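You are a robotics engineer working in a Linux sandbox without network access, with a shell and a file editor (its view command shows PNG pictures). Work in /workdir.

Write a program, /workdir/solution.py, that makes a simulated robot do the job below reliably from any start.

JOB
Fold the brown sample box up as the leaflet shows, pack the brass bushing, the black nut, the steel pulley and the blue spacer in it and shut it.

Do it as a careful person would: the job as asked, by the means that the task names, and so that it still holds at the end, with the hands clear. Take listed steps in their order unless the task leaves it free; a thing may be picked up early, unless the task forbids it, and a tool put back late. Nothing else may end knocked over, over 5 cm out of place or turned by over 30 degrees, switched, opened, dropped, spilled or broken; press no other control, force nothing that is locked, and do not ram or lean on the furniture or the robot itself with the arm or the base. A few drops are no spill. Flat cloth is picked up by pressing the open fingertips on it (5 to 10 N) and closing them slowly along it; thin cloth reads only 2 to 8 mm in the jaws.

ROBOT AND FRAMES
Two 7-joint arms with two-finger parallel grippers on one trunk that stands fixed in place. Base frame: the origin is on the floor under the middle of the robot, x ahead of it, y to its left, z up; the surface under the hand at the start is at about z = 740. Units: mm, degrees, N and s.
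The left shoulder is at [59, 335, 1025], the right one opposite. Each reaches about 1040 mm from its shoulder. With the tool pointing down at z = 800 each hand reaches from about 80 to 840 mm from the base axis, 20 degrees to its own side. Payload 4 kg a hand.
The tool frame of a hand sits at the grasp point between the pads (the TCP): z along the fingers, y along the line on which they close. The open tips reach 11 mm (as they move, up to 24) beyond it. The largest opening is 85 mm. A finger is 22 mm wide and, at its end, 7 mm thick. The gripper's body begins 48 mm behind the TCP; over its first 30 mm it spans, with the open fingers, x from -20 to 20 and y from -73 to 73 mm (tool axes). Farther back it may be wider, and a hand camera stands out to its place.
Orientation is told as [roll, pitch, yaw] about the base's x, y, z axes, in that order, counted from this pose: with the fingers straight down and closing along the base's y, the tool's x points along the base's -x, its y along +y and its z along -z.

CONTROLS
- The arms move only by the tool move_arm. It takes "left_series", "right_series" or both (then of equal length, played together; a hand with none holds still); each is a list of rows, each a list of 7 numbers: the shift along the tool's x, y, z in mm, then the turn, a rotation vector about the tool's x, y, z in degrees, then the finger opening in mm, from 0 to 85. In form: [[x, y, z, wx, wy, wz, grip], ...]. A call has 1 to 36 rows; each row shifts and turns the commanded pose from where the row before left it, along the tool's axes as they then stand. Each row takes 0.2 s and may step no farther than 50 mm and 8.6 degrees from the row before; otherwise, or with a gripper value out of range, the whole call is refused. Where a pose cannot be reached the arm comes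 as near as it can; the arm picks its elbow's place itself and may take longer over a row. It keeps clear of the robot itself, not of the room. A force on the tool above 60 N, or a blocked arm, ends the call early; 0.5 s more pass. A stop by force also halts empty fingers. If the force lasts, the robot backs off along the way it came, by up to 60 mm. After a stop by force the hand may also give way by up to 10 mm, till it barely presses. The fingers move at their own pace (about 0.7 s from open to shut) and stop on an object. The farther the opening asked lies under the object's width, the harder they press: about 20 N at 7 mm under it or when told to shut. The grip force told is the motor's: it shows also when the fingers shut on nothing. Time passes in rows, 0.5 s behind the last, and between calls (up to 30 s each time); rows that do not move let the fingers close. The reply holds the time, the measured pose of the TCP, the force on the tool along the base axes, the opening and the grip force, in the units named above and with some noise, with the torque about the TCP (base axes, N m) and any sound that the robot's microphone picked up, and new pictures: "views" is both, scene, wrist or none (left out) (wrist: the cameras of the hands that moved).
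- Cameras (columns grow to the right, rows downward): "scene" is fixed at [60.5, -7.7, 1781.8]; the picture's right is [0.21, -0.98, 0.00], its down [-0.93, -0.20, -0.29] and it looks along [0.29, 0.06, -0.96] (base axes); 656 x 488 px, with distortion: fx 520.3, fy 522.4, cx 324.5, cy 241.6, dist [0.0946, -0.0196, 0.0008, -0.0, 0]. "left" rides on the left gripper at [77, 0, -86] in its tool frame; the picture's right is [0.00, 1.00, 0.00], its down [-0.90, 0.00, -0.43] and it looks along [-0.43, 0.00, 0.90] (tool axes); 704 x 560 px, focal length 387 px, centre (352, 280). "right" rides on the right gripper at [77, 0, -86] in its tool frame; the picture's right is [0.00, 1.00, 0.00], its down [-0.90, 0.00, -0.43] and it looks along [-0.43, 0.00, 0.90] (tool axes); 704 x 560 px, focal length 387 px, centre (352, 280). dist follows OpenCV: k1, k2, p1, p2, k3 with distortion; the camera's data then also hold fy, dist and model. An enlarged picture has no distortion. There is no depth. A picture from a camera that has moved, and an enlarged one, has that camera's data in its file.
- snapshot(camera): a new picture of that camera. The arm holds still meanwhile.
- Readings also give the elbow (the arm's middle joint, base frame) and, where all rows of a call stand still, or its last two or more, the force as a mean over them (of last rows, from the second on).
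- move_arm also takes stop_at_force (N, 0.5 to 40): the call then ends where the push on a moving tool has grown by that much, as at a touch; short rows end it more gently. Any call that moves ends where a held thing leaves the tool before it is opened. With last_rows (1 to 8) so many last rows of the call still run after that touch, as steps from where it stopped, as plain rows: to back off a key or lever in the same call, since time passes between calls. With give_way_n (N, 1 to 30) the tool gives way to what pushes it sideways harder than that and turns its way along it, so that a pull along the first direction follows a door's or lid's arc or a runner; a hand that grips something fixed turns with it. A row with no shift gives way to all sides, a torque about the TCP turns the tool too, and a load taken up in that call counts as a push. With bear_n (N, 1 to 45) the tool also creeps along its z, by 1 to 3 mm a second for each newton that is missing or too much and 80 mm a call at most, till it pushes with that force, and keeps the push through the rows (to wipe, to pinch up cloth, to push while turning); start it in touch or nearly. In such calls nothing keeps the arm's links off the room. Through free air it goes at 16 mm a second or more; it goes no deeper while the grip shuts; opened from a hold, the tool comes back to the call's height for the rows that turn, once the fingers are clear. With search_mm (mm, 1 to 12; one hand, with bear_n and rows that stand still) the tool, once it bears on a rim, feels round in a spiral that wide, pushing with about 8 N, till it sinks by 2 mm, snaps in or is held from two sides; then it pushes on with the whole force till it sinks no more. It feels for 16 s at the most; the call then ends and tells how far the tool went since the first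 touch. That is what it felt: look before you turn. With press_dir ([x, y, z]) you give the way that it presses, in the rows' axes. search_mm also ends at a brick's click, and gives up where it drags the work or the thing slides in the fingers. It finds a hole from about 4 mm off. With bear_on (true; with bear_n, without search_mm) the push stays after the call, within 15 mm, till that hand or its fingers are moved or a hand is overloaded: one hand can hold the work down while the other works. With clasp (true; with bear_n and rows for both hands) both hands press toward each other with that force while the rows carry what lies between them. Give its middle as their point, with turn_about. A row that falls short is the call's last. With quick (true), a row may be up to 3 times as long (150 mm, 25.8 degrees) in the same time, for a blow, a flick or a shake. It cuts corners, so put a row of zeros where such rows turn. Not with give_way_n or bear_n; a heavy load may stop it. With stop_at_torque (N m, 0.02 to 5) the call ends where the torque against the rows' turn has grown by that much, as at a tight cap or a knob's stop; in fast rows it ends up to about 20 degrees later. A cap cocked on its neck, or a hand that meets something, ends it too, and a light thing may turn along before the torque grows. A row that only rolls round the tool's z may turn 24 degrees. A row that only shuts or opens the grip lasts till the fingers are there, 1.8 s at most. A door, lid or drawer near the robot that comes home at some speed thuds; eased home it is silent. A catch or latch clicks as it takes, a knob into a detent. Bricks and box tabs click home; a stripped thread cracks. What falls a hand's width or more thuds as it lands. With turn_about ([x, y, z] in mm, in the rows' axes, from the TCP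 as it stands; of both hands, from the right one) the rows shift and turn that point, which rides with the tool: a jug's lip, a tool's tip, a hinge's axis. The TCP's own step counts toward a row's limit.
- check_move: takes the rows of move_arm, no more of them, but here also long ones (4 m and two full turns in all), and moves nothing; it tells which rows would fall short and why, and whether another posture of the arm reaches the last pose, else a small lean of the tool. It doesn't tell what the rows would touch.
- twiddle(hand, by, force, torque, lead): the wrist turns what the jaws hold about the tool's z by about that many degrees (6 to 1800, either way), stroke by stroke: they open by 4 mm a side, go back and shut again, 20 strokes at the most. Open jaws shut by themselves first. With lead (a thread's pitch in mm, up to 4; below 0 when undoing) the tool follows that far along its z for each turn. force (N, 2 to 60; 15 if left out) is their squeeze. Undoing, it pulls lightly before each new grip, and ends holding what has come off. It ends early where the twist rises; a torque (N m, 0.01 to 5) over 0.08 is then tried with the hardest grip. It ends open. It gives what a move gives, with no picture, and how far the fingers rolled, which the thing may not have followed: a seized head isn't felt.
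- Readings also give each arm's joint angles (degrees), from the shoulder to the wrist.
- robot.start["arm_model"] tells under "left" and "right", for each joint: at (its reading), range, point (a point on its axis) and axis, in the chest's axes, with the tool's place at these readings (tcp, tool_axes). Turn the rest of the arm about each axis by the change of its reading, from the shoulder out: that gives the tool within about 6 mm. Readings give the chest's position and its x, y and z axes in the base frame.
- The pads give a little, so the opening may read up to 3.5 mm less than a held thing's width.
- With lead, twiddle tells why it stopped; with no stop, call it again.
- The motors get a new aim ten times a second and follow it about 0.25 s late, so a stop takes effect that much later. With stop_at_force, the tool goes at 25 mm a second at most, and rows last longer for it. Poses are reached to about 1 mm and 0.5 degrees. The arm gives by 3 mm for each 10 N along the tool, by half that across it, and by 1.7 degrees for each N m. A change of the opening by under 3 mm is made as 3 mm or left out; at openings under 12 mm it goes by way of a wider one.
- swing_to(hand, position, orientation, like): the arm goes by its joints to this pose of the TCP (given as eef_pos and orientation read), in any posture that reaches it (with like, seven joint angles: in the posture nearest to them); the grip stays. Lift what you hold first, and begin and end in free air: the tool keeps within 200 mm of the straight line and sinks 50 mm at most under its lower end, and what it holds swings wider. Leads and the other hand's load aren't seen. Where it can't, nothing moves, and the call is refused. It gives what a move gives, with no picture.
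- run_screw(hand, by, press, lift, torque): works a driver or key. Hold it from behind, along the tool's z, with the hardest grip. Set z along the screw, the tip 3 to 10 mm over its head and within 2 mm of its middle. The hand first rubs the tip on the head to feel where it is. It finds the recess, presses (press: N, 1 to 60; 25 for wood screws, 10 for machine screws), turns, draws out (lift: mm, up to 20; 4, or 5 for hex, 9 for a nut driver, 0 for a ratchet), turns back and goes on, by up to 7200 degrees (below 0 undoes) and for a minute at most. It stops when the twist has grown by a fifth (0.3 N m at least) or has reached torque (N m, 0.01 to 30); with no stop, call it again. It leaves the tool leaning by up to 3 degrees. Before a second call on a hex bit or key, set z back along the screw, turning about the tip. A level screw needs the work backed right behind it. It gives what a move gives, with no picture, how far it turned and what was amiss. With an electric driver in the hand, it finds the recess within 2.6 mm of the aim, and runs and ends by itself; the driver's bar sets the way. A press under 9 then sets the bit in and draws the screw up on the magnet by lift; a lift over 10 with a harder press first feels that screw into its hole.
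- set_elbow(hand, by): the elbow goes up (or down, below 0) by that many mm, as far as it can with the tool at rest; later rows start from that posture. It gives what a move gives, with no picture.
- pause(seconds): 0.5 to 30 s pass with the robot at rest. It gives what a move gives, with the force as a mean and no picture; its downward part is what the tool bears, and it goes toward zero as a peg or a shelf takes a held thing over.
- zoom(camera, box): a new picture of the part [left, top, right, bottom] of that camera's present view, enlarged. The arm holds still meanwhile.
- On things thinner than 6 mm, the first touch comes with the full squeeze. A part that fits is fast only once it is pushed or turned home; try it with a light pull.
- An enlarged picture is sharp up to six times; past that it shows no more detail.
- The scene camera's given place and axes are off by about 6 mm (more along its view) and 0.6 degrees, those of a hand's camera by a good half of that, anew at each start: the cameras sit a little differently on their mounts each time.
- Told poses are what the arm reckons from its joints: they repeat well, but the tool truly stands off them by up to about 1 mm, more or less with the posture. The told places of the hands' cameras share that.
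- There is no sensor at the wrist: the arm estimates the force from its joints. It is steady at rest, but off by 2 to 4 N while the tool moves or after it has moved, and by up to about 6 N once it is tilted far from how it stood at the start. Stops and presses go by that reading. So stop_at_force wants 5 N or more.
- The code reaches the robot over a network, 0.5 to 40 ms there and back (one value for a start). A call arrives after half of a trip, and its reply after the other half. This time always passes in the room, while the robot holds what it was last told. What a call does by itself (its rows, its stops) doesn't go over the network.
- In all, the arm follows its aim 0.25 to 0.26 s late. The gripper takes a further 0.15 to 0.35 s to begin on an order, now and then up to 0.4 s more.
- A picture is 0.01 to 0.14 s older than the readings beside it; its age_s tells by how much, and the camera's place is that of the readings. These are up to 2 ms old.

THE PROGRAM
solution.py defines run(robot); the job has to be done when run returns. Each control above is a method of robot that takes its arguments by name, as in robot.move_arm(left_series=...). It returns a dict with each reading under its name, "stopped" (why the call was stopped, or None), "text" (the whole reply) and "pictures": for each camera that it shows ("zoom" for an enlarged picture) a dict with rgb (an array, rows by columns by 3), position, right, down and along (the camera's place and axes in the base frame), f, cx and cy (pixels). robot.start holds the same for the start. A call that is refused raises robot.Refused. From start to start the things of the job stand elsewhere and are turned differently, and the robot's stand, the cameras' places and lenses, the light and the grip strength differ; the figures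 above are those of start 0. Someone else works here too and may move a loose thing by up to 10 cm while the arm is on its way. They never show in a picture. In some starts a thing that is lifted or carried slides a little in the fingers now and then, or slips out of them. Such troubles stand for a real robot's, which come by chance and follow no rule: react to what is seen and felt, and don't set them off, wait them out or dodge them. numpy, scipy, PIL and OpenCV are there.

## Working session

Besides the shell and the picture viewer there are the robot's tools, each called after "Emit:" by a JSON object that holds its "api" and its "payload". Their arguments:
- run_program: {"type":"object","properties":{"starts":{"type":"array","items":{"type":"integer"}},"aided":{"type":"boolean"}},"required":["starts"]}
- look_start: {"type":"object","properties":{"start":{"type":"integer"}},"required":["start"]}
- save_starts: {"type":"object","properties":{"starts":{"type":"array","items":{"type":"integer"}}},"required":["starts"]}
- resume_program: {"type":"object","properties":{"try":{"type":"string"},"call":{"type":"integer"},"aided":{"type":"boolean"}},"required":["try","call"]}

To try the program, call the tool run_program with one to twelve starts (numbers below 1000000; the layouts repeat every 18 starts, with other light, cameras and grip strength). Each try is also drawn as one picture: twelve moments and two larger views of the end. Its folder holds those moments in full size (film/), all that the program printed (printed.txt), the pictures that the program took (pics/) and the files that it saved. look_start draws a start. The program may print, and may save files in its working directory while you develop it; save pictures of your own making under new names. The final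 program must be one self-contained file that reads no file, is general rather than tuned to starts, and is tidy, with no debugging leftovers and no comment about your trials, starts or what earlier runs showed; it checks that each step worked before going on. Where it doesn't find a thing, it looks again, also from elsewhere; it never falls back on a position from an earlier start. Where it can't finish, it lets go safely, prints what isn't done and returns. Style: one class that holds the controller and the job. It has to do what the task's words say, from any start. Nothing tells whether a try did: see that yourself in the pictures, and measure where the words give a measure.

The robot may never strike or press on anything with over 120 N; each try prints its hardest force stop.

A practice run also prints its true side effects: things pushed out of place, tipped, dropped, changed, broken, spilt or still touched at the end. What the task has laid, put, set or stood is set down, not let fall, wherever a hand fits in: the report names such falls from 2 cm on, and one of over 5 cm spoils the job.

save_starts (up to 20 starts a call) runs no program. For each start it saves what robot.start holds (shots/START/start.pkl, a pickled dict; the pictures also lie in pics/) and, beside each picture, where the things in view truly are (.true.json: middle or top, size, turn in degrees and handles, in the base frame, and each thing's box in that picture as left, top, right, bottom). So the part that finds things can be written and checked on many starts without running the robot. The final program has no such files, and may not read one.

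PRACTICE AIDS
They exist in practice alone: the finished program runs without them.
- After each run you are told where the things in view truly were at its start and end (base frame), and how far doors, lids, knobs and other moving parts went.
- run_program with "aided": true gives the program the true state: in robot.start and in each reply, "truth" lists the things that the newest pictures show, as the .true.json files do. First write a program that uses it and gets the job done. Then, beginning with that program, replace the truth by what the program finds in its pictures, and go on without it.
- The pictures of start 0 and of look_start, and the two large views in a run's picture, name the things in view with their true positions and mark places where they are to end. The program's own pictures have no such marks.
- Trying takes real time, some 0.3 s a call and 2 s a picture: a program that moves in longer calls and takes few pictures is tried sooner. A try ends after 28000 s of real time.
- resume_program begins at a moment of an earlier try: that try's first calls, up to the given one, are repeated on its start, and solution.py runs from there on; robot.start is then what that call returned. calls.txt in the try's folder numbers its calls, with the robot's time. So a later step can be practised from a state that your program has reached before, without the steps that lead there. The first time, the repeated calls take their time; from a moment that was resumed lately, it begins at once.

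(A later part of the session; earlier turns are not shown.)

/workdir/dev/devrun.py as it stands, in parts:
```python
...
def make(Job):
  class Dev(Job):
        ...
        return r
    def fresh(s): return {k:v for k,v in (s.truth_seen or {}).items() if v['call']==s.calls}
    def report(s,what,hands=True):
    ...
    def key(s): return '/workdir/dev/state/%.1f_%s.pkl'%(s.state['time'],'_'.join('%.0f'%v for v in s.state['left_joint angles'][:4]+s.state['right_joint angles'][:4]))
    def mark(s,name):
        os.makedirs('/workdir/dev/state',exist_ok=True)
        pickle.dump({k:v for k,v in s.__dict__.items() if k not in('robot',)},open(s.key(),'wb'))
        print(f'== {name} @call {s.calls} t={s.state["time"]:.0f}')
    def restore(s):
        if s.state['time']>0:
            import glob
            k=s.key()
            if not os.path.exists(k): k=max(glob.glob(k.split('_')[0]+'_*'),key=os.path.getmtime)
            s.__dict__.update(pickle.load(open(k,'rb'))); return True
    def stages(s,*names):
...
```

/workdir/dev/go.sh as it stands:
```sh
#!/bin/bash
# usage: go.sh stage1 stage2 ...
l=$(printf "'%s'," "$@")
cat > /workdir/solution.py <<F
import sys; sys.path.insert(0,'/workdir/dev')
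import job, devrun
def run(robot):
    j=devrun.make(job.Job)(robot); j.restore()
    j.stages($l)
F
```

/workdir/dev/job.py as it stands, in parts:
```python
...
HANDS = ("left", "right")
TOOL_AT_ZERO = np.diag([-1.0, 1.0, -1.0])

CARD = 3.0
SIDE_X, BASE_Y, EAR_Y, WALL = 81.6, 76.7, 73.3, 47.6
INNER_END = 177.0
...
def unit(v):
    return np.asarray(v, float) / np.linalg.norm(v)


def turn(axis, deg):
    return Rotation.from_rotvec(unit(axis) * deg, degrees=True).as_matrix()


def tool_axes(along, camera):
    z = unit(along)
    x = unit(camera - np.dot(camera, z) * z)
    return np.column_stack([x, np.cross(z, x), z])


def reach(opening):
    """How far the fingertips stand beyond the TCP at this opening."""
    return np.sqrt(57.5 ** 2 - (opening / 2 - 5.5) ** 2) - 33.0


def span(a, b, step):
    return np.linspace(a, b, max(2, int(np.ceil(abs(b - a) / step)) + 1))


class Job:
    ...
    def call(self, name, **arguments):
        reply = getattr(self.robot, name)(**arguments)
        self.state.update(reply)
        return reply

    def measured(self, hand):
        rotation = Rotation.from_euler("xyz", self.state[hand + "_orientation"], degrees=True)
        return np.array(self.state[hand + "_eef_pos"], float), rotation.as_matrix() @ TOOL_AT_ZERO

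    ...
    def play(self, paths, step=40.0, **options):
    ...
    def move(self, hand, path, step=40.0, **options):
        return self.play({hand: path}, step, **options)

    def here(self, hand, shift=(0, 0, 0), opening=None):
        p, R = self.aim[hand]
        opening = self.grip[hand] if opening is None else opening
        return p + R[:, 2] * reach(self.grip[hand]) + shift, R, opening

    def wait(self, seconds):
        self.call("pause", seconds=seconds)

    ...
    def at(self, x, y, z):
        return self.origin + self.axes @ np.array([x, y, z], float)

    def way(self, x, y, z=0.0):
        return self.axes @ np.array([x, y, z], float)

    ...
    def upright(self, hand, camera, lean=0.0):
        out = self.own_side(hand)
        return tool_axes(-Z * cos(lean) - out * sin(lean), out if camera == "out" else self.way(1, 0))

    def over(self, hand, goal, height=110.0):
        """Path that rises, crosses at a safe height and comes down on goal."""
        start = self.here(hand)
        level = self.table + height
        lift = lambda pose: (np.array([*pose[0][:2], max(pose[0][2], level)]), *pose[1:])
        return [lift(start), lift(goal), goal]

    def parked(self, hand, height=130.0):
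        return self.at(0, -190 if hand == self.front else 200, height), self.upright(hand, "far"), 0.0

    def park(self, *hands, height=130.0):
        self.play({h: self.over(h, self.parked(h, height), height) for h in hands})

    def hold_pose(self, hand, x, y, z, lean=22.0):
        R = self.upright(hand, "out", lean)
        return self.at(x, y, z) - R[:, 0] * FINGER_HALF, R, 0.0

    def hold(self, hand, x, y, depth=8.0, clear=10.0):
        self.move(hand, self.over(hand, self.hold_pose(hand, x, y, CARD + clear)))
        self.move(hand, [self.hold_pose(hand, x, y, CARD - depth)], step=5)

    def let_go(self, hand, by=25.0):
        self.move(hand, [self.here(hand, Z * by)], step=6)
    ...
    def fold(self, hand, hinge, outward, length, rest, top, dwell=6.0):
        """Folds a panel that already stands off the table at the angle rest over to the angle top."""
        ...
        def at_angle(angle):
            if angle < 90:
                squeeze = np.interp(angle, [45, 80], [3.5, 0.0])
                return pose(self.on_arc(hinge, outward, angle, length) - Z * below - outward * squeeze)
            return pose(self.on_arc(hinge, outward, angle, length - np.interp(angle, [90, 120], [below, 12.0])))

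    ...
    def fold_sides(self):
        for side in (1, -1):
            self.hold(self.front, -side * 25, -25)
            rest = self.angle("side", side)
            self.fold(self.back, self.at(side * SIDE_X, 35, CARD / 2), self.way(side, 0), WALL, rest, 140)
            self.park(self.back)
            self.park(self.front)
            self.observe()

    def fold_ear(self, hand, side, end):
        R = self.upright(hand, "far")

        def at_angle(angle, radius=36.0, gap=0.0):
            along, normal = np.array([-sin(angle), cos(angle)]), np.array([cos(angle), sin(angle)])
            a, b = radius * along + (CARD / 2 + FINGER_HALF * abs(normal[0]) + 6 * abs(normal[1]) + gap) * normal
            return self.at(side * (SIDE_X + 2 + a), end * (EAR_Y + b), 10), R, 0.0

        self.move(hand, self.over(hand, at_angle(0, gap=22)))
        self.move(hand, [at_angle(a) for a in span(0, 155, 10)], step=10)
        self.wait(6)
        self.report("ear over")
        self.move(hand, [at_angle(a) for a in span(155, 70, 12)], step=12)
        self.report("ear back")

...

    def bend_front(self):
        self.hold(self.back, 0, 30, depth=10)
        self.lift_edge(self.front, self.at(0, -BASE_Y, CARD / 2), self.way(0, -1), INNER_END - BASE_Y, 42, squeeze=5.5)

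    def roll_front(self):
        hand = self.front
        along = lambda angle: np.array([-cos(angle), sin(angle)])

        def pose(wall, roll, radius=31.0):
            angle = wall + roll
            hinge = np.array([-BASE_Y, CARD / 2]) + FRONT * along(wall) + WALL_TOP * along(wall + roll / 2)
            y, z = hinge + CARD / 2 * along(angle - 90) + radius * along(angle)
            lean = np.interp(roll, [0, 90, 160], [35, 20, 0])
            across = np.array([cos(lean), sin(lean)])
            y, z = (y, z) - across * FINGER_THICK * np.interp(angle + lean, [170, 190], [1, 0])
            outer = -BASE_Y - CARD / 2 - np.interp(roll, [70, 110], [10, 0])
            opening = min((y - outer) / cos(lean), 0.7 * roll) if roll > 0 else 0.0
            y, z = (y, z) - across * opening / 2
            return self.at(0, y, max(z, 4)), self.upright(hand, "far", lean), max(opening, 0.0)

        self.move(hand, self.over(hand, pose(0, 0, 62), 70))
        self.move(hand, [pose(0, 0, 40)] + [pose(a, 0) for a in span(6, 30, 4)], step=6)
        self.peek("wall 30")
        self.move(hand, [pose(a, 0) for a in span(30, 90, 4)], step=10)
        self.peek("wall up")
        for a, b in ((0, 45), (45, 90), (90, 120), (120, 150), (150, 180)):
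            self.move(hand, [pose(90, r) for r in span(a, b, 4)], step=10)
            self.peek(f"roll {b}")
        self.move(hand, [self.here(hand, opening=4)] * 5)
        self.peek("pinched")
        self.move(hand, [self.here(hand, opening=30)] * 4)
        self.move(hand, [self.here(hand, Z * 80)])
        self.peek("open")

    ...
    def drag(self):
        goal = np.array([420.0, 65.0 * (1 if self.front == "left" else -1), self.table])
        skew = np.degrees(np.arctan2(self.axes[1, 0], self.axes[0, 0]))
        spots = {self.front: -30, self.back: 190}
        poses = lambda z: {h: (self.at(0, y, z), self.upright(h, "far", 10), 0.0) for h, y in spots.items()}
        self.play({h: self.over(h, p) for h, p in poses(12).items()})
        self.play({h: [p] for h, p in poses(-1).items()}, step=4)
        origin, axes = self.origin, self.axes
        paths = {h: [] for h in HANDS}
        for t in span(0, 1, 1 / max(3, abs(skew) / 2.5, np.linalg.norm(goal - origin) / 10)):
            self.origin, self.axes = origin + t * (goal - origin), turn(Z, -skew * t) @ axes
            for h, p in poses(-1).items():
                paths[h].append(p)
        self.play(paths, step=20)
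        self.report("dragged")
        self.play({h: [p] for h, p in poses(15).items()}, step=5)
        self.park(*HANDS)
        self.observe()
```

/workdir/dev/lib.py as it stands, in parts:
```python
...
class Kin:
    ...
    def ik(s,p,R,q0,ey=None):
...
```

Emit:
{"api": "resume_program", "payload": {"try": "024_start12", "call": 72, "aided": true}}

```text
start 12: the program ran to its end; ended at 262 s after 23 calls; force stops 0; side effects: none; picture: runs/027_start12/film.png
truly, at the start (base frame, mm): brown sample box middle [414.0, 45.0, 741.0], turned -178.0 degrees; brass bushing middle [615.0, 244.0, 750.0], turned 145.0 degrees; brown sample box inside top [414.0, 43.0, 743.0], turned -178.0 degrees; black nut middle [607.0, 132.0, 748.0], turned -98.0 degrees; steel pulley middle [294.0, -296.0, 749.0], turned -67.0 degrees; blue spacer middle [400.0, -359.0, 749.0], turned 98.0 degrees; brown sample box lid flap middle [422.0, -242.0, 741.0], turned to 0.0 degrees (shut 90.0, open 0.0); brown sample box left front ear middle [517.0, 150.0, 741.0], turned to -0.0 degrees (shut 90.0, open 0.0); brown sample box left lid wing middle [515.0, -152.0, 741.0], turned to 0.0 degrees (shut 90.0, open 0.0); brown sample box lid middle [419.0, -151.0, 741.0], turned to 0.0 degrees (shut 90.0, open 0.0); brown sample box inner wall middle [410.0, 200.0, 741.0], turned to 0.0 degrees (shut 90.0, open 0.0); brown sample box wall top middle [411.0, 173.0, 741.0], turned to -0.0 degrees (shut 90.0, open 0.0); brown sample box front wall middle [411.0, 146.0, 741.0], turned to -0.0 degrees (shut 90.0, open 0.0); brown sample box right lid wing middle [324.0, -157.0, 741.0], turned to 0.0 degrees (shut 90.0, open 0.0); brown sample box left side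 middle [520.0, 48.0, 741.0], turned to -0.0 degrees (shut 90.0, open 0.0); brown sample box back wall middle [417.0, -56.0, 741.0], turned to -0.0 degrees (shut 90.0, open 0.0)
truly, at the end (base frame, mm): brown sample box middle [426.0, 57.0, 742.0], turned -177.0 degrees; brass bushing middle [615.0, 244.0, 750.0], turned 145.0 degrees; brown sample box inside top [426.0, 56.0, 743.0], turned -177.0 degrees; black nut middle [607.0, 132.0, 748.0], turned -98.0 degrees; steel pulley middle [294.0, -296.0, 749.0], turned -67.0 degrees; blue spacer middle [400.0, -359.0, 749.0], turned 98.0 degrees; brown sample box right front ear middle [364.0, 127.0, 772.0], turned to 91.8 degrees (shut 90.0, open 0.0); brown sample box left front ear middle [482.0, 133.0, 772.0], turned to 90.6 degrees (shut 90.0, open 0.0); brown sample box lid middle [436.0, -139.0, 742.0], turned to -0.1 degrees (shut 90.0, open 0.0); brown sample box front wall middle [421.0, 158.0, 742.0], turned to -0.0 degrees (shut 90.0, open 0.0); brown sample box wall top middle [420.0, 185.0, 742.0], turned to 0.0 degrees (shut 90.0, open 0.0); brown sample box inner wall middle [419.0, 212.0, 742.0], turned to 0.0 degrees (shut 90.0, open 0.0); brown sample box lid flap middle [440.0, -229.0, 742.0], turned to 0.1 degrees (shut 90.0, open 0.0); brown sample box right lid wing middle [341.0, -146.0, 742.0], turned to 1.3 degrees (shut 90.0, open 0.0); brown sample box right side middle [339.0, 53.0, 765.0], turned to 76.3 degrees (shut 90.0, open 0.0); brown sample box left lid wing middle [531.0, -137.0, 742.0], turned to 1.2 degrees (shut 90.0, open 0.0)
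truly, parts that move: brown sample box lid flap turns from 90 (shut) to 0 (open) degrees: 0 at the start, 0 to 0.1 on the way, 0.1 at the end; brown sample box left front ear turns from 90 (shut) to 0 (open) degrees: -0 at the start, -0 to 90.6 on the way, 90.6 at the end; brown sample box left lid wing turns from 90 (shut) to 0 (open) degrees: 0 at the start, 0 to 1.2 on the way, 1.2 at the end; brown sample box lid turns from 90 (shut) to 0 (open) degrees: 0 at the start, -0.1 to 0 on the way, -0.1 at the end; brown sample box inner wall turns from 90 (shut) to 0 (open) degrees: 0 at the start, 0 to 0 on the way, 0 at the end; brown sample box wall top turns from 90 (shut) to 0 (open) degrees: -0 at the start, -0 to -0 on the way, 0 at the end; brown sample box front wall turns from 90 (shut) to 0 (open) degrees: -0 at the start, -0 to -0 on the way, -0 at the end; brown sample box right lid wing turns from 90 (shut) to 0 (open) degrees: 0 at the start, 0 to 1.3 on the way, 1.3 at the end
.0, -11.4, 107.8, 6.6, 48.9, -35.5] [222.8, 282.0, 1409.9]
still [419.4, 150.5, 893.6] [18.2, 24.0, -11.4, 107.8, 6.6, 48.9, -35.5] [222.8, 282.0, 1409.9]
  !77  left hand out of reach, approached as far as the arm can: row 1
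up [419.4, 150.5, 893.6] [18.2, 24.0, -11.4, 107.8, 6.6, 48.9, -35.5] [222.8, 282.0, 1409.9]
: [1.0, -0.6, 0.6]
right_ft_torque: [-0.04, 0.17, 0.09]
right_width: 0.0
right_gripper_force: 19.2
right_joint angles: [3.0, 29.4, -33.8, 104.0, 20.3, 52.8, -43.2]
right_elbow: [262.9, -326.0, 1393.0]
chest position: [0.0, -0.0, 1024.7]
chest axes: [[1.0, 0.0, 0.0], [0.0, 1.0, 0.0], [0.0, 0.0, 1.0]]
still [419.4, 150.5, 893.6] [18.2, 24.0, -11.4, 107.8, 6.6, 48.9, -35.5] [222.8, 282.0, 1409.9]
still [419.4, 150.5, 893.6] [18.2, 24.0, -11.4, 107.8, 6.6, 48.9, -35.5] [222.8, 282.0, 1409.9]
lean 10 [419.6, 154.0, 893.4] [6.1, 22.3, -16.8, 112.6, -3.8, 41.8, -21.1] [218.1, 319.1, 1415.1]
lean 20 [419.0, 158.1, 892.6] [-7.8, 23.1, -24.2, 116.5, -15.8, 37.5, -4.5] [221.0, 358.1, 1412.9]
lean 30 [419.3, 162.4, 890.6] [-22.7, 27.5, -33.0, 119.3, -26.7, 35.2, 12.8] [233.9, 410.0, 1399.9]
  !elbow 83 [240.9, 439.1, 1389.0] [262.9, -326.0, 1393.0]
lean 35 [418.9, 164.0, 889.0] [-29.2, 30.6, -37.2, 120.8, -30.8, 33.9, 20.3] [240.9, 439.1, 1389.0]
lean 20 [419.5, 158.6, 892.4] [-4.5, 22.6, -19.2, 116.6, -19.7, 38.1, -0.3] [219.0, 348.0, 1413.8]
lean 0 [419.8, 150.1, 894.2] [24.2, 23.4, -3.0, 108.0, 1.7, 48.7, -30.7] [213.9, 267.1, 1410.9]
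[ 48.4  24.8  30.  108.9 -15.6  50.3 -13.2]
swung [420.2, 150.3, 894.3] [47.3, 24.5, 28.6, 108.9, -15.0, 50.0, -13.8] [185.0, 203.9, 1406.0]
still [419.5, 150.1, 894.2] [47.3, 24.5, 28.5, 109.0, -15.0, 50.0, -13.9] [184.0, 204.1, 1407.0]
still [419.5, 150.0, 894.2] [47.3, 24.5, 28.5, 109.0, -15.0, 50.0, -13.9] [184.0, 204.1, 1407.0]
lean 10 [419.0, 154.3, 894.4] [36.8, 21.7, 23.6, 113.6, -25.2, 46.2, 0.1] [190.0, 240.2, 1414.8]
lean 20 [419.6, 158.7, 893.5] [24.6, 21.1, 18.2, 117.6, -38.0, 45.2, 17.7] [201.9, 271.0, 1417.1]
lean 30 [418.6, 161.9, 890.5] [12.8, 23.1, 13.7, 120.8, -50.7, 47.8, 35.8] [223.9, 298.0, 1411.0]
lean 35 [418.6, 164.1, 889.7] [7.3, 24.9, 12.0, 122.2, -56.1, 50.4, 44.6] [238.0, 312.8, 1405.9]
lean 20 [419.9, 157.9, 892.9] [30.4, 21.9, 25.9, 117.8, -41.4, 47.0, 20.8] [201.0, 253.9, 1413.9]
lean 0 [419.2, 150.1, 894.6] [53.3, 25.8, 36.9, 109.2, -19.2, 51.2, -9.6] [176.9, 184.9, 1402.0]
  !95  every row is in reach
every row is in reach ['stopped', 'text', 'every row is in reach', 'truth', 'pictures']
```

```bash
cd /workdir; cat > /tmp/k.py <<'E'
import sys; sys.path.insert(0,'/workdir/dev')
import lib,pickle,numpy as np, job
m=pickle.load(open('/workdir/shots/0/start.pkl','rb'))['arm_model']
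print(m['left']['range'],m['right']['range'])
for h,sg in(('left',1),('right',-1)):
    kin=lib.Kin(m[h])
    for x in (380,450,520):
      for ey in (230,300):
        q,e,pts=kin.ik(np.array([x,sg*220,900.]),job.tool_axes(-job.Z,job.X),[20,25,0,105,0,50,-30],sg*ey); print(h,x,ey,q,e.round(1),pts[3])
E
python /tmp/k.py
```

```text
[[-175.0, 175.0], [-126.0, 126.0], [-175.0, 175.0], [2.0, 145.0], [-175.0, 175.0], [-117.0, 117.0], [-175.0, 175.0]] [[-175.0, 175.0], [-126.0, 126.0], [-175.0, 175.0], [2.0, 145.0], [-175.0, 175.0], [-117.0, 117.0], [-175.0, 175.0]]
left 380 230 [ 50.9  18.1  40.6 119.8 -15.9  47.4  -0.9] 0.0 [ 149.9  230.1 1423.6]
left 380 300 [ 17.9  15.8  -1.  118.7   0.4  45.5 -19.1] 0.0 [ 170.3  300.1 1429.8]
left 450 230 [ 36.4  24.4  28.5 107.8 -14.6  51.4  -0.9] 0.0 [ 205.4  230.3 1406.9]
left 450 300 [ 12.4  23.2  -4.3 106.9   2.2  50.  -17.7] 0.0 [ 222.8  299.8 1411.7]
left 520 230 [ 28.3  31.4  22.9  94.5 -14.   56.9  -0.8] 0.0 [ 257.7  230.2 1382.7]
left 520 300 [  9.5  30.8  -5.8  93.7   3.6  55.7 -16.4] 0.0 [ 272.8  300.  1386.6]
right 380 230 [ 50.9  18.   40.5 119.8 -15.9  47.4  -0.9] 0.0 [ 150.  -230.1 1423.6]
right 380 300 [ 17.9  15.8  -1.1 118.7   0.4  45.5 -19.2] 0.0 [ 170.4 -300.1 1429.8]
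right 450 230 [ 36.4  24.3  28.5 107.8 -14.6  51.4  -0.9] 0.0 [ 205.5 -230.3 1406.9]
right 450 300 [ 12.4  23.2  -4.3 106.9   2.2  49.9 -17.8] 0.0 [ 222.8 -299.8 1411.7]
right 520 230 [ 28.3  31.4  22.8  94.6 -14.   56.9  -0.8] 0.0 [ 257.7 -230.2 1382.7]
right 520 300 [  9.5  30.8  -5.8  93.8   3.6  55.6 -16.5] 0.0 [ 272.8 -300.  1386.6]
```

```bash
cd /workdir; python - <<'E'
s=open('dev/job.py').read()
s=s.replace("CARD = 3.0\n","ELBOW_IN = [36.0, 24.0, 28.0, 108.0, -15.0, 51.0, -1.0]\n\nCARD = 3.0\n")
s=s.replace('''        self.play({h: self.over(h, self.parked(h, height), height) for h in hands})
''','''        self.play({h: self.over(h, self.parked(h, height), height) for h in hands})
        for hand in hands:
            self.tuck(hand)

    def tuck(self, hand):
        """Swings the elbow inward, so that it keeps off the room's walls when the hand leans outward."""
        if abs(self.state[hand + "_joint angles"][2] - ELBOW_IN[2]) > 12:
            self.call("swing_to", hand=hand, position=self.state[hand + "_eef_pos"],
                      orientation=self.state[hand + "_orientation"], like=ELBOW_IN)
            self.aim[hand] = self.measured(hand)
''')
s=s.replace('''    def bend_front(self):
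''','''    def bend_front(self):
        self.park(*HANDS)
''')
open('dev/job.py','w').write(s)
E
dev/go.sh bend_front roll_front
```

```text
(no output)
```

Emit:
{"api": "resume_program", "payload": {"try": "024_start12", "call": 72, "aided": true}}

```text
start 12: the program ran to its end; ended at 272 s after 39 calls; force stops 1, the hardest at 63 N; side effects: sample box is still touched; picture: runs/028_start12/film.png
truly, at the start (base frame, mm): brown sample box middle [414.0, 45.0, 741.0], turned -178.0 degrees; brass bushing middle [615.0, 244.0, 750.0], turned 145.0 degrees; brown sample box inside top [414.0, 43.0, 743.0], turned -178.0 degrees; black nut middle [607.0, 132.0, 748.0], turned -98.0 degrees; steel pulley middle [294.0, -296.0, 749.0], turned -67.0 degrees; blue spacer middle [400.0, -359.0, 749.0], turned 98.0 degrees; brown sample box lid flap middle [422.0, -242.0, 741.0], turned to 0.0 degrees (shut 90.0, open 0.0); brown sample box left front ear middle [517.0, 150.0, 741.0], turned to -0.0 degrees (shut 90.0, open 0.0); brown sample box left lid wing middle [515.0, -152.0, 741.0], turned to 0.0 degrees (shut 90.0, open 0.0); brown sample box lid middle [419.0, -151.0, 741.0], turned to 0.0 degrees (shut 90.0, open 0.0); brown sample box inner wall middle [410.0, 200.0, 741.0], turned to 0.0 degrees (shut 90.0, open 0.0); brown sample box wall top middle [411.0, 173.0, 741.0], turned to -0.0 degrees (shut 90.0, open 0.0); brown sample box front wall middle [411.0, 146.0, 741.0], turned to -0.0 degrees (shut 90.0, open 0.0); brown sample box right lid wing middle [324.0, -157.0, 741.0], turned to 0.0 degrees (shut 90.0, open 0.0); brown sample box left side middle [520.0, 48.0, 741.0], turned to -0.0 degrees (shut 90.0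, open 0.0); brown sample box back wall middle [417.0, -56.0, 741.0], turned to -0.0 degrees (shut 90.0, open 0.0)
truly, at the end (base frame, mm): brown sample box middle [428.0, 58.0, 741.0], turned -177.0 degrees; brass bushing middle [615.0, 244.0, 750.0], turned 145.0 degrees; brown sample box inside top [428.0, 56.0, 743.0], turned -177.0 degrees; black nut middle [607.0, 132.0, 748.0], turned -98.0 degrees; steel pulley middle [294.0, -296.0, 749.0], turned -67.0 degrees; blue spacer middle [400.0, -359.0, 749.0], turned 98.0 degrees; brown sample box right back ear middle [371.0, -16.0, 771.0], turned to 94.0 degrees (shut 90.0, open 0.0); brown sample box left back ear middle [491.0, -12.0, 770.0], turned to 89.9 degrees (shut 90.0, open 0.0); brown sample box back wall middle [433.0, -43.0, 742.0], turned to 0.1 degrees (shut 90.0, open 0.0); brown sample box left side middle [514.0, 62.0, 765.0], turned to 78.9 degrees (shut 90.0, open 0.0); brown sample box right side middle [341.0, 54.0, 765.0], turned to 78.0 degrees (shut 90.0, open 0.0); brown sample box inner wall middle [423.0, 159.0, 812.0], turned to 8.0 degrees (shut 90.0, open 0.0); brown sample box right front ear middle [366.0, 127.0, 771.0], turned to 91.9 degrees (shut 90.0, open 0.0); brown sample box left front ear middle [482.0, 134.0, 771.0], turned to 90.7 degrees (shut 90.0, open 0.0); brown sample box front wall middle [423.0, 148.0, 762.0], turned to 56.1 degrees (shut 90.0, open 0.0); brown sample box wall top middle [423.0, 161.0, 785.0], turned to 32.2 degrees (shut 90.0, open 0.0)
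truly, parts that move: brown sample box lid flap turns from 90 (shut) to 0 (open) degrees: 0 at the start, 0 to 0.1 on the way, 0.1 at the end; brown sample box left front ear turns from 90 (shut) to 0 (open) degrees: -0 at the start, -0 to 135.1 on the way, 90.7 at the end; brown sample box left lid wing turns from 90 (shut) to 0 (open) degrees: 0 at the start, 0 to 1.2 on the way, 1.2 at the end; brown sample box lid turns from 90 (shut) to 0 (open) degrees: 0 at the start, -0.1 to 0 on the way, -0.1 at the end; brown sample box inner wall turns from 90 (shut) to 0 (open) degrees: 0 at the start, 0 to 21.8 on the way, 8 at the end; brown sample box wall top turns from 90 (shut) to 0 (open) degrees: -0 at the start, -0 to 61.1 on the way, 32.2 at the end; brown sample box front wall turns from 90 (shut) to 0 (open) degrees: -0 at the start, -0 to 98.8 on the way, 56.1 at the end; brown sample box right lid wing turns from 90 (shut) to 0 (open) degrees: 0 at the start, 0 to 1.3 on the way, 1.3 at the end
== bend_front @call 72 t=215
80 lifted: Ls=76 Rs=76 Lfe=91 Rfe=92 Lbe=90 Rbe=94 fw=24 wt=21 iw=14 box[0.7 0.4 0.7] t0 f[0 6 2] b[-3 -2 22]
82 released: Ls=76 Rs=76 Lfe=91 Rfe=92 Lbe=90 Rbe=94 fw=10 wt=8 box[0.7 0.4 0.7] t0 f[-1 -3  2] b[-3 -2 21]
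== roll_front @call 82 t=243
  !elbow 83 [305.9, 525.9, 1305.1] [266.1, -112.9, 1319.9]
86 wall 30 w=0.0: Ls=76 Rs=76 Lfe=91 Rfe=92 Lbe=90 Rbe=94 fw=28 wt=15 iw=6 box[ 0.7 -0.6  0.7] t0 b[-2 -2 21]
89 wall up w=0.0: Ls=76 Rs=76 Lfe=91 Rfe=92 Lbe=90 Rbe=94 fw=81 wt=15 iw=6 box[ 0.7 -0.6  0.7] t0 b[-2 -2 21]
92 roll 45 w=31.5: Ls=75 Rs=76 Lfe=110 Rfe=111 Lbe=90 Rbe=94 fw=95 wt=20 iw=9 box[ 0.7 -0.6  0.7] t0 f[-1  2  5] b[-2 -1 21]
95 roll 90 w=45.9: Ls=73 Rs=74 Lfe=127 Rfe=134 Lbe=90 Rbe=94 fw=99 wt=51 iw=12 box[ 0.7 -0.6  0.7] t0 f[0 2 9] b[-2 -1 21]
98 roll 120 w=39.9: Ls=75 Rs=74 Lfe=132 Rfe=134 Lbe=90 Rbe=94 fw=99 wt=53 iw=17 box[ 0.7 -0.6  0.7] t0 f[-4 -3 32] b[-2 -1 21]
101 roll 150 w=31.2: Ls=77 Rs=76 Lfe=135 Rfe=137 Lbe=90 Rbe=94 fw=98 wt=54 iw=22 box[ 0.7 -0.6  0.7] t0 f[-10  -9  50] b[-1  0 20]
  !102 stopped in row 5 (left hand): the force on the tool passed its limit at 63 N (the readings
104 roll 180 w=18.0: Ls=78 Rs=78 Lfe=127 Rfe=128 Lbe=90 Rbe=94 fw=96 wt=57 iw=18 box[ 1.7 -0.6  0.7] t0 f[ 0  1 10] b[0 1 6]
107 pinched w=4.8: Ls=79 Rs=78 Lfe=121 Rfe=122 Lbe=90 Rbe=94 fw=92 wt=61 iw=18 box[ 1.7 -0.6  0.7] t0 f[-1 -3 10] b[0 1 6]
111 open w=30.0: Ls=79 Rs=78 Lfe=91 Rfe=92 Lbe=90 Rbe=94 fw=56 wt=32 iw=8 box[ 1.7 -0.6  0.7] t0 b[0 2 5]
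== end @call 111 t=272
```

```bash
cd /workdir; cat > solution.py <<'E'
import sys; sys.path.insert(0,'/workdir/dev')
import job, devrun, lib, pickle
from job import *
def run(robot):
    j=devrun.make(job.Job)(robot); j.restore()
    s=j
    for side,top in ((1,160),(-1,175)):
        s.hold(s.front, -side * 25, -25)
        rest = s.angle("side", side)
        s.fold(s.back, s.at(side * SIDE_X, 35, CARD / 2), s.way(side, 0), WALL, rest, top)
        s.park(s.back)
        s.park(s.front)
        s.observe()
E
```

```text
(no output)
```

Emit:
{"api": "resume_program", "payload": {"try": "024_start12", "call": 28, "aided": true}}

```text
start 12: the program crashed; ended at 70 s after 0 calls; force stops 0; side effects: none; picture: runs/029_start12/film.png
truly, at the start (base frame, mm): brown sample box middle [414.0, 45.0, 741.0], turned -178.0 degrees; brass bushing middle [615.0, 244.0, 750.0], turned 145.0 degrees; brown sample box inside top [414.0, 43.0, 743.0], turned -178.0 degrees; black nut middle [607.0, 132.0, 748.0], turned -98.0 degrees; steel pulley middle [294.0, -296.0, 749.0], turned -67.0 degrees; blue spacer middle [400.0, -359.0, 749.0], turned 98.0 degrees; brown sample box lid flap middle [422.0, -242.0, 741.0], turned to 0.0 degrees (shut 90.0, open 0.0); brown sample box left front ear middle [517.0, 150.0, 741.0], turned to -0.0 degrees (shut 90.0, open 0.0); brown sample box left lid wing middle [515.0, -152.0, 741.0], turned to 0.0 degrees (shut 90.0, open 0.0); brown sample box lid middle [419.0, -151.0, 741.0], turned to 0.0 degrees (shut 90.0, open 0.0); brown sample box inner wall middle [410.0, 200.0, 741.0], turned to 0.0 degrees (shut 90.0, open 0.0); brown sample box wall top middle [411.0, 173.0, 741.0], turned to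 -0.0 degrees (shut 90.0, open 0.0); brown sample box front wall middle [411.0, 146.0, 741.0], turned to -0.0 degrees (shut 90.0, open 0.0); brown sample box right lid wing middle [324.0, -157.0, 741.0], turned to 0.0 degrees (shut 90.0, open 0.0); brown sample box left side middle [520.0, 48.0, 741.0], turned to -0.0 degrees (shut 90.0, open 0.0); brown sample box back wall middle [417.0, -56.0, 741.0], turned to -0.0 degrees (shut 90.0, open 0.0)
truly, at the end (base frame, mm): brown sample box middle [421.0, 57.0, 742.0], turned -179.0 degrees; brass bushing middle [615.0, 244.0, 750.0], turned 145.0 degrees; brown sample box inside top [421.0, 55.0, 743.0], turned -179.0 degrees; black nut middle [607.0, 132.0, 748.0], turned -98.0 degrees; steel pulley middle [294.0, -296.0, 749.0], turned -67.0 degrees; blue spacer middle [400.0, -359.0, 749.0], turned 98.0 degrees; brown sample box lid middle [426.0, -139.0, 742.0], turned to -0.0 degrees (shut 90.0, open 0.0); brown sample box inner wall middle [418.0, 212.0, 743.0], turned to -0.0 degrees (shut 90.0, open 0.0); brown sample box wall top middle [418.0, 185.0, 742.0], turned to -0.0 degrees (shut 90.0, open 0.0); brown sample box lid flap middle [428.0, -230.0, 742.0], turned to 0.1 degrees (shut 90.0, open 0.0); brown sample box front wall middle [419.0, 158.0, 742.0], turned to 0.9 degrees (shut 90.0, open 0.0); brown sample box right lid wing middle [330.0, -144.0, 742.0], turned to 1.4 degrees (shut 90.0, open 0.0); brown sample box left lid wing middle [521.0, -140.0, 742.0], turned to 1.4 degrees (shut 90.0, open 0.0); brown sample box back wall middle [424.0, -44.0, 742.0], turned to -0.0 degrees (shut 90.0, open 0.0); brown sample box left front ear middle [523.0, 162.0, 750.0], turned to 0.2 degrees (shut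 90.0, open 0.0); brown sample box right front ear middle [314.0, 157.0, 748.0], turned to 0.8 degrees (shut 90.0, open 0.0)
truly, parts that move: brown sample box lid flap turns from 90 (shut) to 0 (open) degrees: 0 at the start, 0 to 0.1 on the way, 0.1 at the end; brown sample box left front ear turns from 90 (shut) to 0 (open) degrees: -0 at the start, -0 to 0.2 on the way, 0.2 at the end; brown sample box left lid wing turns from 90 (shut) to 0 (open) degrees: 0 at the start, 0 to 1.4 on the way, 1.4 at the end; brown sample box lid turns from 90 (shut) to 0 (open) degrees: 0 at the start, 0 to 0 on the way, -0 at the end; brown sample box inner wall turns from 90 (shut) to 0 (open) degrees: 0 at the start, 0 to 0 on the way, -0 at the end; brown sample box wall top turns from 90 (shut) to 0 (open) degrees: -0 at the start, -0 to -0 on the way, -0 at the end; brown sample box front wall turns from 90 (shut) to 0 (open) degrees: -0 at the start, -0 to 3.6 on the way, 0.9 at the end; brown sample box right lid wing turns from 90 (shut) to 0 (open) degrees: 0 at the start, 0 to 1.4 on the way, 1.4 at the end
Traceback (most recent call last):
  File "solution.py", line 5, in run
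    j=devrun.make(job.Job)(robot); j.restore()
                                   ~~~~~~~~~^^
  File "/workdir/dev/devrun.py", line 64, in restore
    if not os.path.exists(k): k=max(glob.glob(k.split('_')[0]+'_*'),key=os.path.getmtime)
                                ~~~^^^^^^^^^^^^^^^^^^^^^^^^^^^^^^^^^^^^^^^^^^^^^^^^^^^^^^
ValueError: max() iterable argument is empty
```

```bash
cd /workdir; python - <<'E'
s=open('dev/devrun.py').read()
old=s[s.index("            k=s.key()\n"):s.index("            s.__dict__.update(pickle")]
new='''            vec=lambda k: np.array([float(v) for v in os.path.basename(k)[:-4].split('_')])
            me=vec(s.key())
            k=min(glob.glob('/workdir/dev/state/*.pkl'),key=lambda k:(round(np.abs(vec(k)-me).sum(),1),-os.path.getmtime(k)))
            if np.abs(vec(k)-me).sum()>0.5: print('restore mismatch',k,me)
'''
s=s.replace(old,new)
open('dev/devrun.py','w').write(s)
E
ls -t dev/state | head -30 | tr '\n' ' '; sed -n 26,30p runs/024_start12/calls.txt
```

```text
272.3_38_25_12_106_48_45_22_107.pkl 243.0_40_36_40_122_48_45_22_107.pkl 214.8_5_20_-11_114_3_29_-34_104.pkl 266.6_31_28_3_108_18_46_-22_107.pkl 236.1_20_31_11_121_19_46_-21_106.pkl 264.0_24_28_-7_108_19_46_-21_106.pkl 236.1_19_31_10_121_19_46_-21_107.pkl 130.1_5_20_-10_114_3_28_-34_106.pkl 70.3_4_20_-12_114_3_28_-34_106.pkl 14.2_-1_20_-16_114_4_28_-34_106.pkl 215.0_5_20_-10_114_3_29_-34_105.pkl 130.7_4_20_-11_114_3_28_-34_107.pkl 70.3_4_20_-12_114_4_28_-33_106.pkl 215.5_4_20_-11_114_3_29_-34_105.pkl 131.2_4_20_-11_114_4_28_-33_107.pkl 69.3_3_20_-12_114_4_28_-33_106.pkl 5.2_-2_10_-15_97_-23_12_-41_96.pkl 0.0_-12_25_-40_83_-38_39_-82_91.pkl 26 66.6 s move_arm
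27 70.3 s move_arm
28 70.4 s snapshot
29 74.1 s move_arm
30 75.4 s move_arm
```

Emit:
{"api": "resume_program", "payload": {"try": "024_start12", "call": 28, "aided": true}}

```text
start 12: the program ran to its end; ended at 138 s after 21 calls; force stops 0; side effects: none; picture: runs/030_start12/film.png
truly, at the start (base frame, mm): brown sample box middle [414.0, 45.0, 741.0], turned -178.0 degrees; brass bushing middle [615.0, 244.0, 750.0], turned 145.0 degrees; brown sample box inside top [414.0, 43.0, 743.0], turned -178.0 degrees; black nut middle [607.0, 132.0, 748.0], turned -98.0 degrees; steel pulley middle [294.0, -296.0, 749.0], turned -67.0 degrees; blue spacer middle [400.0, -359.0, 749.0], turned 98.0 degrees; brown sample box lid flap middle [422.0, -242.0, 741.0], turned to 0.0 degrees (shut 90.0, open 0.0); brown sample box left front ear middle [517.0, 150.0, 741.0], turned to -0.0 degrees (shut 90.0, open 0.0); brown sample box left lid wing middle [515.0, -152.0, 741.0], turned to 0.0 degrees (shut 90.0, open 0.0); brown sample box lid middle [419.0, -151.0, 741.0], turned to 0.0 degrees (shut 90.0, open 0.0); brown sample box inner wall middle [410.0, 200.0, 741.0], turned to 0.0 degrees (shut 90.0, open 0.0); brown sample box wall top middle [411.0, 173.0, 741.0], turned to -0.0 degrees (shut 90.0, open 0.0); brown sample box front wall middle [411.0, 146.0, 741.0], turned to -0.0 degrees (shut 90.0, open 0.0); brown sample box right lid wing middle [324.0, -157.0, 741.0], turned to 0.0 degrees (shut 90.0, open 0.0); brown sample box left side middle [520.0, 48.0, 741.0], turned to -0.0 degrees (shut 90.0, open 0.0); brown sample box back wall middle [417.0, -56.0, 741.0], turned to -0.0 degrees (shut 90.0, open 0.0)
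truly, at the end (base frame, mm): brown sample box middle [423.0, 56.0, 741.0], turned -178.0 degrees; brass bushing middle [615.0, 244.0, 750.0], turned 145.0 degrees; brown sample box inside top [423.0, 54.0, 743.0], turned -178.0 degrees; black nut middle [607.0, 132.0, 748.0], turned -98.0 degrees; steel pulley middle [294.0, -296.0, 749.0], turned -67.0 degrees; blue spacer middle [400.0, -359.0, 749.0], turned 98.0 degrees; brown sample box lid middle [429.0, -140.0, 742.0], turned to -0.1 degrees (shut 90.0, open 0.0); brown sample box inner wall middle [418.0, 211.0, 742.0], turned to -0.0 degrees (shut 90.0, open 0.0); brown sample box wall top middle [419.0, 184.0, 742.0], turned to -0.0 degrees (shut 90.0, open 0.0); brown sample box lid flap middle [432.0, -231.0, 742.0], turned to 0.1 degrees (shut 90.0, open 0.0); brown sample box right lid wing middle [334.0, -146.0, 742.0], turned to 1.3 degrees (shut 90.0, open 0.0); brown sample box front wall middle [420.0, 157.0, 742.0], turned to 0.0 degrees (shut 90.0, open 0.0); brown sample box left front ear middle [509.0, 160.0, 765.0], turned to -11.7 degrees (shut 90.0, open 0.0); brown sample box back wall middle [426.0, -45.0, 742.0], turned to 0.0 degrees (shut 90.0, open 0.0); brown sample box left lid wing middle [524.0, -140.0, 742.0], turned to 1.3 degrees (shut 90.0, open 0.0); brown sample box left back ear middle [515.0, -41.0, 765.0], turned to -11.7 degrees (shut 90.0, open 0.0)
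truly, parts that move: brown sample box lid flap turns from 90 (shut) to 0 (open) degrees: 0 at the start, 0 to 0.1 on the way, 0.1 at the end; brown sample box left front ear turns from 90 (shut) to 0 (open) degrees: -0 at the start, -27.5 to 0.2 on the way, -11.7 at the end; brown sample box left lid wing turns from 90 (shut) to 0 (open) degrees: 0 at the start, 0 to 1.4 on the way, 1.3 at the end; brown sample box lid turns from 90 (shut) to 0 (open) degrees: 0 at the start, -0.1 to 0 on the way, -0.1 at the end; brown sample box inner wall turns from 90 (shut) to 0 (open) degrees: 0 at the start, 0 to 0 on the way, -0 at the end; brown sample box wall top turns from 90 (shut) to 0 (open) degrees: -0 at the start, -0 to -0 on the way, -0 at the end; brown sample box front wall turns from 90 (shut) to 0 (open) degrees: -0 at the start, -0 to 0.9 on the way, 0 at the end; brown sample box right lid wing turns from 90 (shut) to 0 (open) degrees: 0 at the start, 0 to 1.4 on the way, 1.3 at the end
33 folded: Ls=146 Rs=16 Lfe=-28 Lbe=-28 box[-0.4  1.   0.7] t0 f[-2  2 18] b[ 3 -1 12]
34 back: Ls=85 Rs=16 Lfe=-12 Lbe=-12 box[-0.4  1.   0.7] t0 f[-2  2 19]
39 seen: Lfe=-12 Lbe=-12 Lw=1 Rw=1 box[-0.   0.3  0.7] t0 
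45 folded: Ls=85 Rs=160 Lfe=-12 Rfe=-77 Lbe=-12 Rbe=-77 box[2.  0.4 0.7] t0 f[-1  0 13] b[-5  0 16]
46 back: Ls=85 Rs=94 Lfe=-12 Rfe=-43 Lbe=-12 Rbe=-43 box[2.  0.4 0.7] t0 f[-1  0 13]
49 seen: Lfe=-12 Lbe=-12 Lw=1 Rw=1 box[ 0.3 -0.3  0.7] t0
```

```bash
cd /workdir
python - <<'E'
s=open('dev/job.py').read()
s=s.replace("ELBOW_IN = [36.0, 24.0, 28.0, 108.0, -15.0, 51.0, -1.0]\n","EASY_POSTURE = [25.0, 24.0, 12.0, 108.0, -8.0, 51.0, -10.0]\n")
old=s[s.index("    def over(self"):s.index("    def hold_pose")]
new='''    def travel(self, hand, goal, height=110.0):
        """Rises to a safe height, crosses and comes down on goal."""
        level = self.table + height
        lift = lambda pose: (np.array([*pose[0][:2], max(pose[0][2], level)]), *pose[1:])
        tip, R, opening = lift(goal)
        self.move(hand, [lift(self.here(hand)), (*lift(self.here(hand))[:2], opening)])
        self.swing(hand, tip - R[:, 2] * reach(opening), R)
        self.move(hand, [lift(goal), goal])

    def parked(self, hand, height=130.0):
        return self.at(0, -190 if hand == self.front else 200, height), self.upright(hand, "far"), 0.0

    def park(self, *hands, height=130.0):
        for hand in hands:
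            self.travel(hand, self.parked(hand, height), height)

'''
s=s.replace(old,new)
s=s.replace('''    def wait(self, seconds):''','''    def arm(self, hand, joints):
        """Pose of the TCP, and a point and the axis of each joint, at these joint angles."""
        model = self.robot.start["arm_model"][hand]
        R, t, points, axes = np.eye(3), np.array(self.state["chest position"], float), [], []
        for angle, point, axis in zip(np.subtract(joints, model["at"]), model["point"], model["axis"]):
            step = turn(axis, angle)
            points.append(R @ point + t)
            axes.append(R @ unit(axis))
            R, t = R @ step, t + R @ (point - step @ point)
        return R @ model["tcp"] + t, R @ np.transpose(model["tool_axes"]), np.array(points), np.array(axes)

    def posture(self, hand, p, R):
        """Joint angles for a pose with the elbow over the arm, away from the room's walls and the other arm."""
        sign = 1 if hand == "left" else -1
        elbow = sign * np.clip(130 + 0.5 * sign * (p - 260 * R[:, 2])[1], 250, 380)
        low, high = np.transpose(self.robot.start["arm_model"][hand]["range"])
        joints = np.array(EASY_POSTURE)
        for _ in range(60):
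            tcp, now, points, axes = self.arm(hand, joints)
            error = np.r_[p - tcp, 300 * Rotation.from_matrix(R @ now.T).as_rotvec(), 0.3 * (elbow - points[3, 1])]
            sway = np.r_[np.cross(axes[:3], points[3] - points[:3])[:, 1], np.zeros(4)]
            J = np.vstack([np.cross(axes, tcp - points).T, 300 * axes.T, 0.3 * sway])
            change = np.degrees(J.T @ np.linalg.solve(J @ J.T + 100 * np.eye(7), error))
            joints = np.clip(joints + change * min(1, 20 / np.abs(change).max()), low + 5, high - 5)
            if np.abs(change).max() < 0.1:
                break
        return joints

    def swing(self, hand, p, R):
        angles = Rotation.from_matrix(R @ TOOL_AT_ZERO).as_euler("xyz", degrees=True)
        self.call("swing_to", hand=hand, position=p.tolist(), orientation=angles.tolist(),
                  like=self.posture(hand, p, R).tolist())
        self.aim[hand] = (p, R)

    def wait(self, seconds):''')
import re
s=re.sub(r"self\.move\(hand, self\.over\(hand, (.*)\)\)\n",r"self.travel(hand, \1)\n",s)
s=s.replace("        self.play({h: self.over(h, p) for h, p in poses(12).items()})\n","        for h, p in poses(12).items():\n            self.travel(h, p)\n")
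s=s.replace("WALL, rest, 140)","WALL, rest, 163)")
s=s.replace("self.travel(hand, at_angle(0, gap=22))","self.travel(hand, at_angle(-25, gap=15))").replace("for a in span(0, 155, 10)]","for a in span(-25, 155, 10)]")
s=s.replace('''    def bend_front(self):
        self.park(*HANDS)
''','''    def bend_front(self):
''')
s=s.replace("self.move(hand, [pose(90, r) for r in span(a, b, 4)], step=10)","self.move(hand, [pose(np.interp(r, [45, 80, 120, 150], [90, 87, 87, 90]), r) for r in span(a, b, 4)], step=10)")
open('dev/job.py','w').write(s)
s=open('dev/devrun.py').read()
s=s.replace("    def fresh(s):","""    def swing(s,hand,p,R):
        q0=np.array(s.state[hand+'_joint angles']); t0=s.state['time']; Job.swing(s,hand,p,R); q1=np.array(s.state[hand+'_joint angles'])
        A=[s.arm(hand,q0+t*(q1-q0)) for t in np.linspace(0,1,11)]
        T=np.array([a[0]+24*a[1][:,2] for a in A]); dev=T-np.linspace(T[0],T[-1],11)
        sag=min(T[0,2],T[-1,2])-T[:,2].min(); err=np.linalg.norm(s.measured(hand)[0]-p)
        if sag>12 or np.abs(dev[:,:2]).max()>45 or err>2.5: print(f'  !swing {s.calls} {hand} sag {sag:.0f} dev {np.abs(dev).max(0)} err {err:.1f} t {s.state["time"]-t0:.1f}',q1)
    def fresh(s):""")
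s=s.replace("if k not in('robot',)}","if k not in('robot',)}")
open('dev/devrun.py','w').write(s)
E
grep -n "over(" dev/job.py; dev/go.sh fold_sides fold_ears bend_front roll_front
```

```text
(no output)
```

```bash
cd /workdir; python - <<'E'
s=open('dev/job.py').read()
s=s.replace('self.robot.start["arm_model"][hand]','self.state["arm_model"][hand]')
open('dev/job.py','w').write(s)
E
```

```text
(no output)
```

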